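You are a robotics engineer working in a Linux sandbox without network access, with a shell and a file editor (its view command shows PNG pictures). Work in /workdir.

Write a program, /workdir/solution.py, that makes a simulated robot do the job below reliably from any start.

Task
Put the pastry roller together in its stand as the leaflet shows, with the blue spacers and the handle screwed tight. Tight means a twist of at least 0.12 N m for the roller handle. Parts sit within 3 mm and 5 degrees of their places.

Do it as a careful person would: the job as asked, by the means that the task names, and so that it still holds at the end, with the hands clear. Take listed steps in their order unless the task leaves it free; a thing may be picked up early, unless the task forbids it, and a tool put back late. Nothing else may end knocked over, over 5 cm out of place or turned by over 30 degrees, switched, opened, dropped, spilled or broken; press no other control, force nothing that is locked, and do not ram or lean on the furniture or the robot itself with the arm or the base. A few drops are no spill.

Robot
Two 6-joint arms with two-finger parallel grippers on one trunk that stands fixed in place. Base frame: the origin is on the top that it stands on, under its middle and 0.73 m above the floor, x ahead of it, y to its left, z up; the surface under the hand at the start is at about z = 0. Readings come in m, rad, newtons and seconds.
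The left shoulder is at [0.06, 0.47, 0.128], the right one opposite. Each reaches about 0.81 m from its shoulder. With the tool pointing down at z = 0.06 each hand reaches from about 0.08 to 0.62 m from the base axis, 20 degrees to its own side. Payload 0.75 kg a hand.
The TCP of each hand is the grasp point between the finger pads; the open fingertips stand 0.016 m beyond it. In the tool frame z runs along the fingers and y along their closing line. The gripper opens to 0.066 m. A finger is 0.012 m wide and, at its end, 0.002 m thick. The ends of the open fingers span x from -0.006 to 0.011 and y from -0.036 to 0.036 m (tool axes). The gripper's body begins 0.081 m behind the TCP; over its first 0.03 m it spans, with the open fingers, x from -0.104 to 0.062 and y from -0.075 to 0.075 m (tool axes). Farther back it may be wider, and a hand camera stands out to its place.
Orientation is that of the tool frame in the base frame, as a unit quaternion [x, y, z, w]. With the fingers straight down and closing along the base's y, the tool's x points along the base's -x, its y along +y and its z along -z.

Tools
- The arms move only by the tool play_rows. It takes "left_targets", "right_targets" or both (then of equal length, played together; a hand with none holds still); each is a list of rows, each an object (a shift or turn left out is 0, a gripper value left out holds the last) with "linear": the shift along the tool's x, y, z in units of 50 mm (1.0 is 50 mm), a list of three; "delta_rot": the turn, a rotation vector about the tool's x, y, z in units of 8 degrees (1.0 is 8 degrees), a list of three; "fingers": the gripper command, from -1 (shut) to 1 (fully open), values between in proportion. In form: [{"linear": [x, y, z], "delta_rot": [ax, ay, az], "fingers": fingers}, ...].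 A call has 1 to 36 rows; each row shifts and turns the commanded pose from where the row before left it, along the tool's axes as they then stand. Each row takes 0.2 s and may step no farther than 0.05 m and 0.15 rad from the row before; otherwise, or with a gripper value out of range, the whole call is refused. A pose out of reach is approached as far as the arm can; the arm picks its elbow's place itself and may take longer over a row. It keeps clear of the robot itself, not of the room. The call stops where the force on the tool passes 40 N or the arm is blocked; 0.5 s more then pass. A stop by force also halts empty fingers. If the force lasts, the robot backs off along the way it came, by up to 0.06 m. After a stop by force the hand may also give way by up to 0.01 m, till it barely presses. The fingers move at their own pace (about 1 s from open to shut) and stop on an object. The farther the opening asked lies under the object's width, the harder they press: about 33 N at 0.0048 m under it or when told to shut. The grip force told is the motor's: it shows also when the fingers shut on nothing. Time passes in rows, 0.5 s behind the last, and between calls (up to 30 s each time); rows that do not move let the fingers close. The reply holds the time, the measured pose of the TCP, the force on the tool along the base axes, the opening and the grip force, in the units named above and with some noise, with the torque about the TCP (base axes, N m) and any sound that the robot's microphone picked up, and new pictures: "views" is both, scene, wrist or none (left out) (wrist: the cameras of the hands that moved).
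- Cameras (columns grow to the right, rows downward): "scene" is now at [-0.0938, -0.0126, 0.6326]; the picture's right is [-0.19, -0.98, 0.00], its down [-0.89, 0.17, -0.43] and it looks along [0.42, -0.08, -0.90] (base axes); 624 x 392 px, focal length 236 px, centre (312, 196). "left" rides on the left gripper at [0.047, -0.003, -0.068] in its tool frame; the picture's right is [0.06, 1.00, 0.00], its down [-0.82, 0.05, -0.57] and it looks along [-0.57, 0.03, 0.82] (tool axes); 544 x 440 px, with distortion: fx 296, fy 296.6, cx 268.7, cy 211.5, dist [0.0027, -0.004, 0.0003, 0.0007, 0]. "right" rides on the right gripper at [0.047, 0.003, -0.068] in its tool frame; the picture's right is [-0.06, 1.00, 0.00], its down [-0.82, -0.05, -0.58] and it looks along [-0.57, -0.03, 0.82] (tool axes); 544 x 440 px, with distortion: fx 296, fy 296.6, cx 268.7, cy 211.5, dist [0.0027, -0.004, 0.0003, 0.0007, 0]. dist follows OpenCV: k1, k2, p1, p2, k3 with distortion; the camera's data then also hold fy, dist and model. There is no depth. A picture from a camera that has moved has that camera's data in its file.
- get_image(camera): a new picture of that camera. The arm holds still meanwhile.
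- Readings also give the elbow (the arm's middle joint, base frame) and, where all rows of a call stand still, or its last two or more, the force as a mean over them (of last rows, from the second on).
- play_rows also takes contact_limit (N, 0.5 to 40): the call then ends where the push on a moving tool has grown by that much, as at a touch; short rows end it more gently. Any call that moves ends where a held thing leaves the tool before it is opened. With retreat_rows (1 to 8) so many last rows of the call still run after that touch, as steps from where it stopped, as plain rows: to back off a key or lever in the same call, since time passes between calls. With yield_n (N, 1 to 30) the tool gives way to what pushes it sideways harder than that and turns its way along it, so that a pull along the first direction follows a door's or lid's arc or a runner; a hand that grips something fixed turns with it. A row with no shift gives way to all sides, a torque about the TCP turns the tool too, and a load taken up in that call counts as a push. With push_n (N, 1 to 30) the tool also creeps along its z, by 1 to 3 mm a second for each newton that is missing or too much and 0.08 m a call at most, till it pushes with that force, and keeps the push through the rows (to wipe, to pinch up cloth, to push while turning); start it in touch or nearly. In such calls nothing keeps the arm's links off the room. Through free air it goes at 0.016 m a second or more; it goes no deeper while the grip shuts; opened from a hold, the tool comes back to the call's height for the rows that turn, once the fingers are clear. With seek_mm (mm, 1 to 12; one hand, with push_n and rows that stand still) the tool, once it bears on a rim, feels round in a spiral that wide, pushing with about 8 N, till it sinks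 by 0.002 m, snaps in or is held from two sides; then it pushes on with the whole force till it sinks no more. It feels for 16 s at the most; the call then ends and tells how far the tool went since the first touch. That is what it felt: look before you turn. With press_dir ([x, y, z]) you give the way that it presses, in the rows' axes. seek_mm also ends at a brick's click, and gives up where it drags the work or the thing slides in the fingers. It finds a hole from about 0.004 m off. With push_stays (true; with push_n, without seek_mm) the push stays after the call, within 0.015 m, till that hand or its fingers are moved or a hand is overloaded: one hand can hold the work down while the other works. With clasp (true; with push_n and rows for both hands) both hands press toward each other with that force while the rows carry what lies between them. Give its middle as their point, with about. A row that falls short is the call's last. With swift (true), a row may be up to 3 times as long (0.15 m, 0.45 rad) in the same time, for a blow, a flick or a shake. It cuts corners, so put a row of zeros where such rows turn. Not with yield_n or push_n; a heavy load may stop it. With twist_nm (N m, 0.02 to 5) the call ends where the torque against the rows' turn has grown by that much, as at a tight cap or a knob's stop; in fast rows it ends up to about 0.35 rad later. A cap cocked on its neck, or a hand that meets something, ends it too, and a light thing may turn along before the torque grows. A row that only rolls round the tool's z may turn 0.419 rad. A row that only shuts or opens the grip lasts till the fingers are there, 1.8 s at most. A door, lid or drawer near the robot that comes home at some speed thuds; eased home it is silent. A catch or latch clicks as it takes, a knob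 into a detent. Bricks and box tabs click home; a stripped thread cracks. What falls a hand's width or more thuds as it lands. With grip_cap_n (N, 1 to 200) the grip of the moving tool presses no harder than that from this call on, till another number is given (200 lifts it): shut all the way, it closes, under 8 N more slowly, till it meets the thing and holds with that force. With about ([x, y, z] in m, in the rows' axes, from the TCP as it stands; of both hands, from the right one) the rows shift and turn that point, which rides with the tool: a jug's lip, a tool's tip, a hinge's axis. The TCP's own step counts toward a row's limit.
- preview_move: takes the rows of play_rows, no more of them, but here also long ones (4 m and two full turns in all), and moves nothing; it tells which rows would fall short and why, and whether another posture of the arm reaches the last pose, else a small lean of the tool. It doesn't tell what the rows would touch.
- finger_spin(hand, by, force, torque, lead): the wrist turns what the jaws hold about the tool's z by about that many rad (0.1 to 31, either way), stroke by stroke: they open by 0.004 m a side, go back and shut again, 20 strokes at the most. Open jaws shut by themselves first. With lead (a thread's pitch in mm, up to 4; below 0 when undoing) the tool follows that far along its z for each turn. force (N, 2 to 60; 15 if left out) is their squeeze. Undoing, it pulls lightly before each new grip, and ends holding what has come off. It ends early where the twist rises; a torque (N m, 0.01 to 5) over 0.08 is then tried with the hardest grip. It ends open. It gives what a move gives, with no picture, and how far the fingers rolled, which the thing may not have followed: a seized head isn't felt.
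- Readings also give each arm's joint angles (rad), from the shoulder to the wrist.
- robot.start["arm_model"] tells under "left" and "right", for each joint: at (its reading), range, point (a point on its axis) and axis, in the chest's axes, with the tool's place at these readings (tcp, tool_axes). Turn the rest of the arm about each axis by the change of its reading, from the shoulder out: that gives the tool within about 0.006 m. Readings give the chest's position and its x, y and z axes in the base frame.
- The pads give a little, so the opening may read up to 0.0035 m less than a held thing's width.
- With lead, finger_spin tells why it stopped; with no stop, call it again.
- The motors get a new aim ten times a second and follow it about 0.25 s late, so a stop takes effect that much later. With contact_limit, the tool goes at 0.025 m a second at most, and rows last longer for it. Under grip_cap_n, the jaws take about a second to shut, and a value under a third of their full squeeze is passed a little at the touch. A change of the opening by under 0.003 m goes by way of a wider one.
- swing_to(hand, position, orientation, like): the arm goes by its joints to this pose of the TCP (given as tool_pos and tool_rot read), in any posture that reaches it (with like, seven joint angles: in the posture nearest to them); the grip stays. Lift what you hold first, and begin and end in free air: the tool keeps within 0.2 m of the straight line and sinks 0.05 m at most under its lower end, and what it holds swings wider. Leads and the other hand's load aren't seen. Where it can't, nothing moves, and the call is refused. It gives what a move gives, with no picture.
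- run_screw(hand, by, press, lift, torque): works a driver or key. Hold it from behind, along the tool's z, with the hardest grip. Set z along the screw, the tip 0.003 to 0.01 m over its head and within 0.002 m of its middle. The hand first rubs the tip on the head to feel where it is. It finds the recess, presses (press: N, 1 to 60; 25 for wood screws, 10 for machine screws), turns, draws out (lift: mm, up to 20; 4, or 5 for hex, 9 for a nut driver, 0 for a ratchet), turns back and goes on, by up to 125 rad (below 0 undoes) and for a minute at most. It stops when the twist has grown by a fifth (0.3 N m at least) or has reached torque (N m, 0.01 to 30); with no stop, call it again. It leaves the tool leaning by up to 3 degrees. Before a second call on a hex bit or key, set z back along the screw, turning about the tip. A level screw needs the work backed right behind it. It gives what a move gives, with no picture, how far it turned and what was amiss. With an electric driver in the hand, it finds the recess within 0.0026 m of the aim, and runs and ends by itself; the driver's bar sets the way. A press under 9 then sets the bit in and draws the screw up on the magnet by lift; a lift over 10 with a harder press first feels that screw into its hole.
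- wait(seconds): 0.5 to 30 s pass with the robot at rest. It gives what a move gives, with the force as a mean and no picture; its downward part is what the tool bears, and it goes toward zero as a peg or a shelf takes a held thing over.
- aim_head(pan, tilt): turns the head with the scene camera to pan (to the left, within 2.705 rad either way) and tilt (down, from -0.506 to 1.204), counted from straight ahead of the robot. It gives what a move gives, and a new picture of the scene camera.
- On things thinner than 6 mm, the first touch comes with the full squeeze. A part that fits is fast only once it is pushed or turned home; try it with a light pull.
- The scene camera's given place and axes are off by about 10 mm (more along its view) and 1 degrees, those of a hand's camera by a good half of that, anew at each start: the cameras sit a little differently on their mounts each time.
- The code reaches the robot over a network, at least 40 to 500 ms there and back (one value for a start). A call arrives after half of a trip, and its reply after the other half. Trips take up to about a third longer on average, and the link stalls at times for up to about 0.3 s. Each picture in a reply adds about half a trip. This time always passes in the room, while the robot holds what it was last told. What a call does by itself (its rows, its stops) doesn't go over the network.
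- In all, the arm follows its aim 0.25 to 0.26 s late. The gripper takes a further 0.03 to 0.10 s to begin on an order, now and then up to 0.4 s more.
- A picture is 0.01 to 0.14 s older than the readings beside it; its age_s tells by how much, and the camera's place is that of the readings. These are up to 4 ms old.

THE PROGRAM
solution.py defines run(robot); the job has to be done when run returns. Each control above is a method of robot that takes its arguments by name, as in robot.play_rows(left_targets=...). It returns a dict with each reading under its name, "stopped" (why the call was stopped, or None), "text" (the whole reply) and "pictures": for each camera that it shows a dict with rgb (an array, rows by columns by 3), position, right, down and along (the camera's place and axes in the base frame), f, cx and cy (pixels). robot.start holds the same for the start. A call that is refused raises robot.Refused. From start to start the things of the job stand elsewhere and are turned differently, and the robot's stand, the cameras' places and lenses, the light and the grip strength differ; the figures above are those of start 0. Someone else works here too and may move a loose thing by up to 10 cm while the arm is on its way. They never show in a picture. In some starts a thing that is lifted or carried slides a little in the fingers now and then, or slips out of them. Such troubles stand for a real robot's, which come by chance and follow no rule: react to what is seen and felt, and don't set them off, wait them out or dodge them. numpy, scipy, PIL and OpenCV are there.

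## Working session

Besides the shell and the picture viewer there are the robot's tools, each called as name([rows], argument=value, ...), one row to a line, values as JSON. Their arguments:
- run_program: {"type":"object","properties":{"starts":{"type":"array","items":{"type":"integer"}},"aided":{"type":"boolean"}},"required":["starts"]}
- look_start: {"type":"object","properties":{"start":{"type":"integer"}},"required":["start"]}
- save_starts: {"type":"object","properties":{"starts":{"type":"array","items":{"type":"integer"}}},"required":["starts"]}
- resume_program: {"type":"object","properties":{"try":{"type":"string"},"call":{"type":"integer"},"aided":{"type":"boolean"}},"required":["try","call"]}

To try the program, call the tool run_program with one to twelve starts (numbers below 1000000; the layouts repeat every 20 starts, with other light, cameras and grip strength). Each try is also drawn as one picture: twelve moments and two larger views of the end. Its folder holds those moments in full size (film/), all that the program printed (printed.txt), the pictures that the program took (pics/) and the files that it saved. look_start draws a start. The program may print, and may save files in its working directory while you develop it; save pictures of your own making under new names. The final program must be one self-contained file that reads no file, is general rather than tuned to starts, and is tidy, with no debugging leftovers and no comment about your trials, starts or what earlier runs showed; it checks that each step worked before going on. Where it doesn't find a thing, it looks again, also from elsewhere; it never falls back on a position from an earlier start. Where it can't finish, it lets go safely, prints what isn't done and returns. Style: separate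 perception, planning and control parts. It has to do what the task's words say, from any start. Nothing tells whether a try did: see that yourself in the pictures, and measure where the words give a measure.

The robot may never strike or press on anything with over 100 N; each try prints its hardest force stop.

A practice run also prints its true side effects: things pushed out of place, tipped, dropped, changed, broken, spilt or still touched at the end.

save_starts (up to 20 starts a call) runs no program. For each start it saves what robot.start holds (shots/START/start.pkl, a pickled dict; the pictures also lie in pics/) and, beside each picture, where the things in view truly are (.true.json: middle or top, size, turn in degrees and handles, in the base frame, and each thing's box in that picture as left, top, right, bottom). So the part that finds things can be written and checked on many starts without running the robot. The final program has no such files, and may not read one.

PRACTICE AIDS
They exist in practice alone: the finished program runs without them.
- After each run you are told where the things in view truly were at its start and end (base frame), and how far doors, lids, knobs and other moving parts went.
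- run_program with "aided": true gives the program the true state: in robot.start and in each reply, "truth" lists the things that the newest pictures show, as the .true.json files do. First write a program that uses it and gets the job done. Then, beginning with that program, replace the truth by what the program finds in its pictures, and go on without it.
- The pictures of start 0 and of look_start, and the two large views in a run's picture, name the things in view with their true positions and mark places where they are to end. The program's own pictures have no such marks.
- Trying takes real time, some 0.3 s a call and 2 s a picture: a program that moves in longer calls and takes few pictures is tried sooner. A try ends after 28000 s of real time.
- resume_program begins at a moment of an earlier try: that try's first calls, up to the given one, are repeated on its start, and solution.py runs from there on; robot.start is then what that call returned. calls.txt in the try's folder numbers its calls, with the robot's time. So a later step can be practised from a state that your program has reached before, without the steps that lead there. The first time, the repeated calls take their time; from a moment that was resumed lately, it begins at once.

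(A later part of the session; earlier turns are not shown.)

```bash
cd /workdir && ls && wc -l src/* && cat src/d_control.py
```

```text
ax.py
base.py
build.sh
cap.py
ed.py
exp1.py
final.py
final_v1.py
final_v2.py
lib.py
lib23.py
mont.py
o1.py
o10.py
o11.py
o12.py
o13.py
o14.py
o15.py
o16.py
o17.py
o18.py
o19.py
o2.py
o20.py
o21.py
o22.py
o23.py
o24.py
o25.py
o26.py
o27.py
o28.py
o29.py
o3.py
o30.py
o31.py
o32.py
o33.py
o34.py
o35.py
o36.py
o37.py
o38.py
o39.py
o4.py
o5.py
o6.py
o7.py
o8.py
o9.py
pics
rp.py
runs
sh.py
shots
solution.py
src
src_v1
src_v2
src_v3
src_v4
st.py
start0
t1.py
t2.py
t3.py
tt.py
v
vis0.py
x1.py
x_mischief.py
xh.py
  361 src/a_geometry.py
  692 src/b_perception.py
  294 src/c_planning.py
  179 src/d_control.py
  395 src/e_job.py
   70 src/z_dev.py
 1991 total
# ======================================================================================
# Control
# ======================================================================================

def row(six=np.zeros(6), gap=None):
    """One row of play_rows: a shift and a turn in the tool's axes, and the fingers' opening."""
    order = {"linear": (six[:3] / 0.05).tolist(), "delta_rot": (six[3:] / (8 * DEG)).tolist()}
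    if gap is not None:
        order["fingers"] = float(np.clip(2 * gap / FULL_GAP - 1, -1, 1))
    return order


class Arm:
    """Drives one soft arm in joint space, aiming each joint past its sag and its friction."""
    MOST_TRIM = np.array([15, 20, 30, 15, 15, 15]) / 1000

    def __init__(self, robot, name):
        self.robot, self.name, self.reply = robot, name, robot.start
        camera = View(robot.start["pictures"][name]).pose
        self.linkage = Linkage(robot.start["arm_model"][name], robot.start["chest position"],
                               inv(self.read_pose) @ camera)
        self.aim, self.aim_known = self.q - self.lag(self.q), False
        self.trim = np.zeros((2, 6))  # learnt extra lag of each joint, going down and going up
        self.load = None  # the held thing, posed in the hand's frame
        self.took_from = None  # the pose in which that lay

    def reading(self, name):
        return np.array(self.reply[f"{self.name}_{name}"])

    @property
    def read_pose(self):
        return frame(Rotation.from_quat(self.reading("tool_rot")).as_matrix(), self.reading("tool_pos"))

    @property
    def q(self):
        return self.linkage.read_joints(self.read_pose)

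    @property
    def hand(self):
        return self.linkage.hand(self.q)

    @property
    def gap(self):
        return float(self.reading("finger_gap"))

    @property
    def holding(self):
        return bool(self.load) and self.gap > 2 * MM

    @property
    def twist(self):
        """The torque with which the hand turns clockwise, seen from behind."""
        return -self.reading("torque") @ self.read_pose[:3, Z]

    def lag(self, q, way=0):
        """How far beyond its aim each joint comes to rest after moving this way."""
        reach = self.linkage.levers(q)[0]
        sag = np.array([0, 2 + 38 * reach, 7, 0, 0, 0])
        friction = np.array([2, 4 + 27 * reach, 11, 4, 6, 4])
        return (sag - friction * way) / 1000

    def send(self, rows, **options):
        """Plays the rows. If they are not played to the end, the aim is no longer known."""
        try:
            for start in range(0, len(rows), 36):
                targets = {f"{self.name}_targets": rows[start:start + 36]}
                self.reply = self.robot.play_rows(**targets, **options)
                if self.reply["stopped"] or "out of reach" in self.reply["text"]:
                    raise Stopped(self.reply["stopped"] or f"the {self.name} arm fell short")
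        except (Stopped, self.robot.Refused):
            self.aim, self.aim_known = self.q - self.lag(self.q), False
            raise

    def anchor(self):
        """Orders the present posture in absolute terms, after which the aim is known exactly."""
        aim = self.q - self.lag(self.q)
        pose = self.linkage.read_pose(aim)
        with suppress(self.robot.Refused):
            self.reply = self.robot.swing_to(
                hand=self.name, position=pose[:3, 3].tolist(),
                orientation=Rotation.from_matrix(pose[:3, :3]).as_quat().tolist(),
                like=np.insert(aim * self.linkage.signs, 2, 0).tolist())
            self.aim, self.aim_known = aim, not self.reply["stopped"]

    def play(self, aims, gap=None, **options):
        """Sends rows that lead through the aimed postures, the first one setting the fingers."""
        rows, last = [], self.linkage.read_pose(self.aim)
        for aim in aims:
            six = as_six(inv(last) @ self.linkage.read_pose(aim))
            count = int(max(norm(six[:3]) / 0.045, norm(six[3:]) / 0.14)) + 1
            for pose in self.linkage.read_pose(np.linspace(self.aim, aim, count + 1)[1:]):
                rows.append(row(as_six(inv(last) @ pose), None if rows else gap))
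                last = pose
            self.aim = aim
        self.send(rows, **options)

    def aims_for(self, path):
        """The aims that make the joints pass through these postures; unmoved joints keep theirs."""
        aims, aim, held, way = [], self.aim, path[0], np.zeros(6)
        for q in path[1:]:
            moving = (np.abs(q - held) > 0.0015) | ((q - held) * way > 0)
            way, held = np.where(moving, np.sign(q - held), way), np.where(moving, q, held)
            aim = np.where(moving, q - self.lag(q, way) - np.where(way > 0, *self.trim[::-1]), aim)
            aims.append(aim)
        return aims, way

    def paced(self, path, pace):
        """The path resampled to one posture a row, at most pace apart, easing in and out."""
        poses = self.linkage.read_pose(path)
        six = as_six(inv(poses[:-1]) @ poses[1:])
        rows = np.r_[0, np.cumsum(np.maximum(norm(six[:, :3], axis=1) / pace,
                                             norm(six[:, 3:], axis=1) / 0.12) + 1e-9)]
        steps = np.r_[0, 0.5, np.ones(max(int(rows[-1]), 1)), 0.5, 0.2]
        moments = np.cumsum(steps) * rows[-1] / steps.sum()
        return np.stack([np.interp(moments, rows, joint) for joint in path.T], 1)

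    def follow(self, path, pace=0.03, free=True, **options):
        """Moves through the postures; in free air it learns from where the joints end up."""
        if not self.aim_known:
            self.anchor()
        path = self.paced(path, pace) if pace else path
        aims, way = self.aims_for(path)
        self.play(aims + aims[-1:], **options)
        if free and self.aim_known:
            slid = np.nonzero((path[-1] - path[-4:][0]) * way > 0.012)[0]
            miss = np.clip(self.q - path[-1], -0.015, 0.015)
            self.trim[(way[slid] > 0).astype(int), slid] += 0.7 * miss[slid]
            self.trim = np.clip(self.trim, -self.MOST_TRIM, self.MOST_TRIM)

    def slide(self, goal, pace=0.015, **options):
        """Moves the hand to a pose along a straight line."""
        path = straight_line(self.linkage, self.hand, goal)
        if self.linkage.freedom(path[-1]) < min(-0.15, self.linkage.freedom(path[0])):
            raise Setback("the place is out of the arm's reach")
        self.follow(path, pace, **options)

    def stiff_wrist(self, goal, point):
        """The posture that brings a point of the hand to its goal by the three big joints alone."""
        q, wanted = self.q, apply(goal, point[None])[0]
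        for _ in range(3):
            places = apply(self.linkage.hand(q + 1e-5 * np.eye(4, 6, -1)), point[None])[:, 0]
            q[:3] += np.linalg.solve((places[1:] - places[0]).T / 1e-5, wanted - places[0])
        return q

    def settle(self, goal, point=PINCH, across=0.8 * MM, height=2 * MM, tries=12):
        """Brings a point of the hand close to its goal. Stuck joints get a short run-up."""
        for attempt in range(tries):
            miss = (apply(self.hand, point[None]) - apply(goal, point[None]))[0]
            q, target = self.q, self.linkage.joints(goal)
            if np.abs(target - q)[3:].max() > 0.014 + 0.001 * attempt:
                redo = np.abs(target - q) > (0.002, 0.002, 0.002, 0.007, 0.007, 0.007)
            elif max(norm(miss[:2]) / across, abs(miss[Z]) / height) > 1 + 0.1 * attempt:
                target = self.stiff_wrist(goal, point)
                redo = np.abs(target - q) > np.r_[1.2 * across, np.full(2, min(2 * across, height)), 1, 1, 1]
                redo[np.abs(target - q).argmax()] = True
            else:
                break
            target = np.where(redo, target, q)
            run_up = redo * np.array([0.014, 0.014, 0.014, 0.02, 0.02, 0.02])
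            self.follow(np.vstack([q, target - np.outer([1, 1, 0.6, 0.25, 0], run_up)]), pace=None)
        dbg('settle', attempt, (apply(self.hand, point[None]) - apply(goal, point[None]))[0] * 1000)

    def roll(self, angle, pace=0.4, gap=None, **options):
        """Turns the last joint alone, once the fingers have come to the gap."""
        count = int(abs(angle) / pace) + 1
        step = np.eye(6)[5] * angle / count
        self.aim = self.aim + count * step
        self.send([row(gap=gap)] * (gap is not None) + [row(step)] * count, **options)

    def grip(self, gap):
        self.send([row(gap=gap)])

    def look(self):
        self.send([row()], views="wrist")
        view = View(self.reply["pictures"][self.name])
        tool = frame((view.pose @ inv(self.linkage.mount))[:3, :3], self.reading("tool_pos"))
        return view.ride(self.linkage, self.linkage.read_joints(tool), self.gap)
```

```bash
cd /workdir && cat src/e_job.py
```

```text
# ======================================================================================
# The job
# ======================================================================================

HIGH_TOUR, MIDDLE_TOUR, LOW_TOUR = (0.24, 0.28), (0.11, 0.16), (0.06, 0.12)
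# Where a part is offered to its entry, try by try: millimetres off in x and y, and degrees turned.
OFFERS = ((0, 0, 0), (0, 0, 0), (1.5, 0, 12), (-1.5, 0, -12), (0, 1.5, 0), (0, -1.5, 0))
# The fingers' gaps round the handle. Shut all the way, they would squeeze it out as they turn it.
FREE_GAP, SPINNING_GAP, TIGHTENING_GAP = 44 * MM, 22.5 * MM, 18 * MM
TIGHT = 0.12  # N m


class Job:
    def __init__(self, robot):
        self.robot, self.random = robot, np.random.default_rng(0)
        self.arms = [Arm(robot, name) for name in ("left", "right")]
        self.bench = None
        self.head_error = np.eye(4)
        self.offered = False  # whether the next part may already be in the stand
        self.screwed, self.tight = 0.0, False

    # ---- Getting about

    def arm_of(self, linkage):
        return next(arm for arm in self.arms if arm.linkage is linkage)

    def arm_near(self, thing):
        return min(self.arms, key=lambda arm: norm(arm.linkage.shoulder - thing.middle))

    def go(self, arm, q, gap=None, margin=12 * MM):
        route = plan_route(self.bench, arm.linkage, arm.q, q, max(arm.gap, gap or 0), arm.load, margin)
        arm.follow(route, gap=gap)

    def park(self, but=None):
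        for arm in self.arms:
            if arm is not but and np.abs(arm.q - park_posture(arm.linkage)).max() > 0.15:
                self.go(arm, park_posture(arm.linkage), margin=25 * MM)

    def travel(self, arm, q, **options):
        """Takes an arm to a posture; the bench is for one arm at a time."""
        self.park(but=arm)
        self.go(arm, q, **options)

    # ---- Looking

    def overview(self, glance=0.0):
        """A picture from the head, turned aside by up to the angle glance."""
        pan, tilt = (0, 1.0) + self.random.uniform(-glance, glance, 2)
        view = View(self.robot.aim_head(pan=float(pan), tilt=float(tilt))["pictures"]["scene"])
        view.pose = view.pose @ self.head_error
        return view

    def tour(self, arm, heights, count, target=None):
        postures = tour_postures(self.bench, arm.linkage, heights, count, self.random, target)
        views = []
        for q in postures[::-1 if arm.q[5] > 0 else 1]:
            self.travel(arm, q, gap=FULL_GAP, margin=25 * MM)
            views.append(arm.look())
        return views

    def find_bench(self):
        """Takes the arms out of the head's sight and finds the board. Returns the view of it."""
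        for arm in self.arms:
            up = straight_line(arm.linkage, arm.hand, shift(z=max(0, 0.26 - arm.hand[Z, 3])) @ arm.hand)
            arm.follow(np.vstack([up, joint_line(up[-1], park_posture(arm.linkage))]), gap=FULL_GAP)
        fixed = [Thing(ARM_BASE, shift(*arm.linkage.shoulder[:2])) for arm in self.arms]
        for glance in (0, 0.1, 0.15, 0.2):
            view = self.overview(glance)
            board = Chart(view).board()
            if board:
                self.bench = Bench(board, fixed + [Thing(MAST, shift())])
                return view
        raise Setback("the board is not in sight")

    def survey(self):
        """Maps the bench, and learns from the things on it where the hands and cameras truly are."""
        views = [self.find_bench()]
        bench, head = self.bench, views[0].pose
        find_stand(bench, views)
        take_stock(bench, views)
        for arm in self.arms:
            high = self.tour(arm, HIGH_TOUR, 6)
            views += high
            jaws = find_jaws(high)
            calibrate(views, landmarks_of(bench), (45, 15, 0))
            find_stand(bench, views)
            take_stock(bench, views)
            if not bench.stand or not bench.of(AXLE):
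                raise Setback("the stand and the axle are not both in sight")
            views += self.tour(arm, LOW_TOUR, 4)
            agreement = calibrate(views, landmarks_of(bench), (15, 0))
            dbg('calibrated', jaws, agreement, six(arm.linkage.mount @ nudge(arm.linkage.errors[14:]) @ arm.linkage.jaws), arm.linkage.errors * 1000)
            if jaws < 0.8 or agreement < 0.6:
                raise Setback(f"the {arm.name} hand's pictures do not agree with each other")
        self.head_error = self.head_error @ inv(head) @ views[0].pose
        bench.fixed.append(Thing(CUP, shift(*bench.of(AXLE)[0].pose[:2, 3], BOARD_TOP)))
        self.inspect([thing for thing in bench.loose if not thing.upright], views)

    def inspect(self, things, views):
        """Has the hands look at things from close by, and takes stock again with these views added."""
        for thing in things:
            with suppress(Setback):
                views = views + self.tour(self.arm_near(thing), MIDDLE_TOUR, 3, thing.middle)
        if things:
            take_stock(self.bench, views)

    def look_around(self, thorough):
        """Maps the bench anew from the head. The hands look for what is missing or may have fallen."""
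        bench, views = self.bench, [self.overview(0.1 * thorough)]
        with suppress(Setback):
            track_stand(bench, views)
        take_stock(bench, views)
        if thorough or not bench.complete:
            for arm in self.arms:
                views += self.tour(arm, HIGH_TOUR, 4)
            if thorough:
                (track_stand if bench.built else find_stand)(bench, views)
            take_stock(bench, views)
        self.inspect([thing for thing in bench.loose if thing.shape is AXLE or not thing.upright], views)

    def sits(self, part, arm=None):
        """Whether a part is in its place, as seen by an arm that is there, or else from around it."""
        bench = self.bench
        if arm and in_place(bench, part, arm.look()):
            return True
        views = self.tour(self.arm_near(part), LOW_TOUR, 3, part.middle)
        seat = inv(bench.stand.pose) @ part.pose
        track_stand(bench, views)
        part.pose = bench.stand.pose @ seat
        return any(in_place(bench, part, view) for view in views)

    # ---- Taking and leaving things

    def reach_for(self, arm, grasp):
        """Brings the open fingers round a thing. False if it turns out to lie otherwise than known."""
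        self.travel(arm, arm.linkage.joints(drawn_back(grasp.hand)), gap=grasp.gap)
        if not grasp.follow(find_again(self.bench, grasp.thing, arm.look())):
            return False
        arm.slide(drawn_back(grasp.hand, 0.06), 10 * MM)
        if not grasp.follow(find_again(self.bench, grasp.thing, arm.look())):
            arm.slide(drawn_back(arm.hand))
            return False
        arm.settle(grasp.hand, across=1.2 * MM, height=MM)
        return True

    def take(self, arm, thing):
        arm.grip(0)
        arm.load = in_fingers(thing, arm.hand)
        arm.took_from = arm.hand @ arm.load.pose
        dbg('gap', arm.gap * 1000, arm.reading('grip_force'))
        if not -4 * MM < arm.gap - HOLDS[thing.shape].width < 1.5 * MM:
            self.let_go(arm)
            raise Setback(f"the fingers did not get the {thing.shape.name}")
        self.bench.loose.remove(thing)
        arm.slide(shift(z=45 * MM) @ arm.hand, 10 * MM)
        find_load(arm.load, arm.look())

    def let_go(self, arm):
        gap, arm.load = max(arm.gap, HOLDS[arm.load.shape].width) + LEAVING_PLAY, None
        arm.grip(gap)
        arm.slide(drawn_back(arm.hand), 12 * MM)

    def put_down(self, arm):
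        """Stands the load on a free spot, or if it is held wrongly for that, lays it back."""
        load = arm.load
        cost, place = plan_standing(self.bench, arm.linkage, load)
        if np.isinf(cost):
            place = arm.took_from
        self.travel(arm, arm.linkage.joints(shift(z=45 * MM) @ place @ inv(load.pose)))
        with suppress(Setback):
            find_load(load, arm.look())
        with suppress(Stopped):
            for z in (35 * MM, -2 * MM):
                arm.slide(shift(z=z) @ place @ inv(load.pose), 6 * MM, free=False)
        self.bench.loose.append(Thing(load.shape, place))
        self.let_go(arm)

    def fetch(self, shape):
        """Picks up a part for mounting. One that lies badly for that is first stood up elsewhere."""
        for _ in range(8):
            grasp = plan_fetch(self.bench, {arm.linkage: arm.q for arm in self.arms}, shape)
            arm = self.arm_of(grasp.linkage)
            dbg('fetch', shape.name, arm.name, grasp.final, grasp.thing.middle * 1000, tilt_of(grasp.thing.pose) / DEG, 'tilt', np.arctan2(grasp.pose[Z, X], -grasp.pose[Z, Z]) / DEG, grasp.gap * 1000, arm.linkage.joints(grasp.hand))
            if self.reach_for(arm, grasp):
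                self.take(arm, grasp.thing)
                if grasp.final:
                    return arm
                self.put_down(arm)
        raise Setback(f"the {shape.name} could not be taken")

    # ---- Mounting a part

    def line_up(self, arm, looks):
        """Sees the load and the entry in the same pictures. Returns the load's pose at the entry."""
        bench, load, views = self.bench, arm.load, []
        cost, entry = plan_mounting(bench, arm.linkage, load)
        if np.isinf(cost):
            raise Setback(f"the {load.shape.name} cannot be mounted as it is held")
        turned = inv(bench.entry) @ entry
        sides = entry @ shift(z=APPROACH) @ inv(load.pose) @ beside(load)
        for hand in sorted(sides, key=lambda hand: norm((hand - arm.hand)[:3, 3]))[:looks]:
            self.travel(arm, arm.linkage.joints(hand))
            views.append(arm.look())
            find_load(load, views[-1])
        track_stand(bench, views)
        return frame((bench.entry @ turned)[:3, :3], find_entry(bench, views))

    def lower(self, arm, entry):
        """Leads the load down from the entry in growing steps. False if it does not go in."""
        load = arm.load

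        def hand_at(depth):
            return entry @ shift(z=-depth) @ inv(load.pose)

        def reached():
            return -(inv(entry) @ arm.hand @ load.pose)[Z, 3]

        arm.slide(hand_at(-APPROACH))
        find_load(load, arm.look())
        planned = plan_depth(self.bench, arm.linkage, load, entry)
        end, enough = (planned, 12 * MM) if load.shape.bore else (planned + 4 * MM, planned - 6.5 * MM)
        with suppress(Stopped):
            arm.settle(hand_at(-4 * MM), load.pose[:3, 3])
            for depth in [step * MM for step in (3, 8, 16, 30, 60) if (step + 3) * MM < end] + [end]:
                arm.slide(hand_at(depth), 2 * MM + depth / 15, free=False)
                dbg('down', depth * 1000, six(inv(entry) @ arm.hand @ load.pose), arm.reading('contact_force'))
                if depth - reached() > 6.5 * MM:
                    break
        if arm.holding and reached() < enough:
            with suppress(Setback):
                find_load(load, arm.look())
            if reached() < enough:
                arm.slide(hand_at(-APPROACH), 6 * MM)
                return False
        return True

    def mount(self, arm):
        """Offers the load to its entry until it goes in, and leaves it there."""
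        for attempt, (x, y, angle) in enumerate(OFFERS):
            entry = self.line_up(arm, 2 if attempt or arm.load.shape is HANDLE else 1)
            self.offered = True
            if self.lower(arm, entry @ shift(x * MM, y * MM) @ turn(Z, angle * DEG)):
                return self.let_go(arm)
        raise Setback(f"the {arm.load.shape.name} does not go into its place")

    def add_part(self):
        """Does the leaflet's next step, and sees that the part sits where it should."""
        bench = self.bench
        part = Thing(LEAFLET[len(bench.built)][0], bench.seat)
        self.offered = self.offered and self.sits(part)
        if not self.offered:
            arm = self.fetch(part.shape)
            self.mount(arm)
            part.pose = bench.seat
            if not self.sits(part, arm):
                raise Setback(f"the {part.shape.name} is not in its place")
        bench.built.append(part)
        self.offered = False

    # ---- Screwing the handle down

    def straddle(self, arm, tilt, near):
        """Centres the open fingers on two flats of the handle, with the last joint near an angle."""
        handle = self.bench.built[-1]
        in_place(self.bench, handle, arm.look())
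        q = spin_posture(arm.linkage, handle, tilt)
        q[5] = near + wrap(q[5] - near, 60 * DEG)
        if abs(q[5] - arm.q[5]) > 0.05:
            arm.roll(q[5] - arm.q[5])
        arm.settle(arm.linkage.hand(q), across=1.2 * MM, tries=4)

    def run_down(self, arm):
        """Spins the handle on with a light grip, slowly near the thread's end, until it resists."""
        handle, flats = self.bench.built[-1], arm.q[5]
        for _ in range(2 * THREAD_TURNS + 2):
            free = THREAD_TURNS * 2 * np.pi - 0.45 - self.screwed
            stroke, pace = (min(free, 270 * DEG), 0.4) if free > 0.1 else (120 * DEG, 0.08)
            start = -stroke / 2 + wrap(flats + stroke / 2, 60 * DEG)
            arm.roll(start - arm.q[5], gap=FREE_GAP)
            try:
                arm.roll(stroke, pace, SPINNING_GAP, twist_nm=TIGHT)
            except Stopped:
                return arm.grip(FREE_GAP)
            finally:
                flats = arm.q[5]
                self.screwed += flats - start
                sunk = THREAD_PITCH * (flats - start) / (2 * np.pi)
                handle.pose = handle.pose @ turn(Z, start - flats) @ shift(z=-sunk)
                dbg('stroke', self.screwed / 2 / np.pi, arm.twist, arm.gap * 1000, arm.hand[:3, 3] * 1000)
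        arm.grip(FREE_GAP)
        raise Setback("the handle turns on without getting tight")

    def tighten(self, arm):
        """Turns on in small steps with a firm grip, until the twist is well over the one asked."""
        arm.roll(-0.2)
        arm.roll(0.2, 0.05)
        friction, twists = max(arm.twist, 0), [0, 0]
        for gap in (SPINNING_GAP, TIGHTENING_GAP):
            arm.grip(gap)
        prised_open = arm.gap + 0.8 * MM
        with suppress(Stopped):
            while len(twists) < 22 and twists[-1] < 2.7 * TIGHT and arm.gap < prised_open:
                arm.roll(2 * DEG)
                twists.append(arm.twist - friction)
        self.tight = np.mean(sorted(twists)[-2:]) > 1.6 * TIGHT
        dbg('tighten', friction, np.array(twists), arm.gap * 1000, arm.reading('grip_force'))
        arm.grip(FREE_GAP)

    def confirm_handle(self, arm):
        if not self.sits(self.bench.built[-1], arm):
            self.bench.built.pop()
            self.offered, self.screwed, self.tight = True, 0.0, False
            raise Setback("the handle is not in its place")

    def screw_handle(self):
        bench = self.bench
        if len(bench.built) < len(LEAFLET):
            self.add_part()
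        handle = bench.built[-1]
        linkage, tilt = plan_spin([arm.linkage for arm in self.arms], handle)
        arm = self.arm_of(linkage)
        end = bench.stand.pose[Z, 3] + LEAFLET[-1][1] - THREAD_TURNS * THREAD_PITCH

        def astride():
            return linkage.hand(spin_posture(linkage, handle, tilt))

        self.travel(arm, linkage.joints(drawn_back(astride())), gap=FULL_GAP)
        self.confirm_handle(arm)
        self.travel(arm, linkage.joints(drawn_back(astride())))
        arm.slide(astride(), 10 * MM)
        home = arm.q[5]
        try:
            self.straddle(arm, tilt, home)
            for _ in range(8):
                if self.tight:
                    break
                self.run_down(arm)
                self.straddle(arm, tilt, home)
                if self.screwed > (THREAD_TURNS - 0.25) * 2 * np.pi or handle.pose[Z, 3] < end + 2 * MM:
                    self.tighten(arm)
        finally:
            arm.roll(home - arm.q[5], gap=FULL_GAP)
            arm.slide(drawn_back(arm.hand), 10 * MM)
        self.confirm_handle(arm)
        if not self.tight:
            raise Setback("the handle does not get tight")

    # ---- The whole

    def clear_hands(self):
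        """Puts down what a hand still holds, and takes both arms away."""
        for arm in self.arms:
            if arm.holding:
                self.put_down(arm)
            arm.load = None
        self.park()

    def persist(self, step, tries=8):
        """Does a step; after a setback it clears the hands, looks around and tries again."""
        for attempt in range(tries):
            try:
                if attempt and self.bench:
                    self.clear_hands()
                    if step != self.survey:
                        self.look_around(thorough=attempt > 1)
                return step()
            except (Setback, self.robot.Refused) as setback:
                dbg('SETBACK', setback)
                if attempt == tries - 1:
                    raise
                print(f"Trying again, as {setback}.")

    def work(self):
        self.persist(self.survey, 3)
        for _ in LEAFLET:
            self.persist(self.add_part)
        self.persist(self.screw_handle, 4)

    def undone(self):
        built = len(self.bench.built) if self.bench else 0
        steps = [f"mounting the {shape.name}" for shape, _ in LEAFLET[built:]]
        return steps + ["tightening the handle"] * (not self.tight)


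def run(robot):
    job = Job(robot)
    try:
        job.work()
        print("The pastry roller is put together, and its handle is tight.")
    except (Setback, robot.Refused) as setback:
        print(f"Giving up, as {setback}. Not done: {', '.join(job.undone()) or 'the last check'}.")
    finally:
        if job.bench:
            with suppress(Setback, robot.Refused):
                job.persist(job.clear_hands, 3)
```

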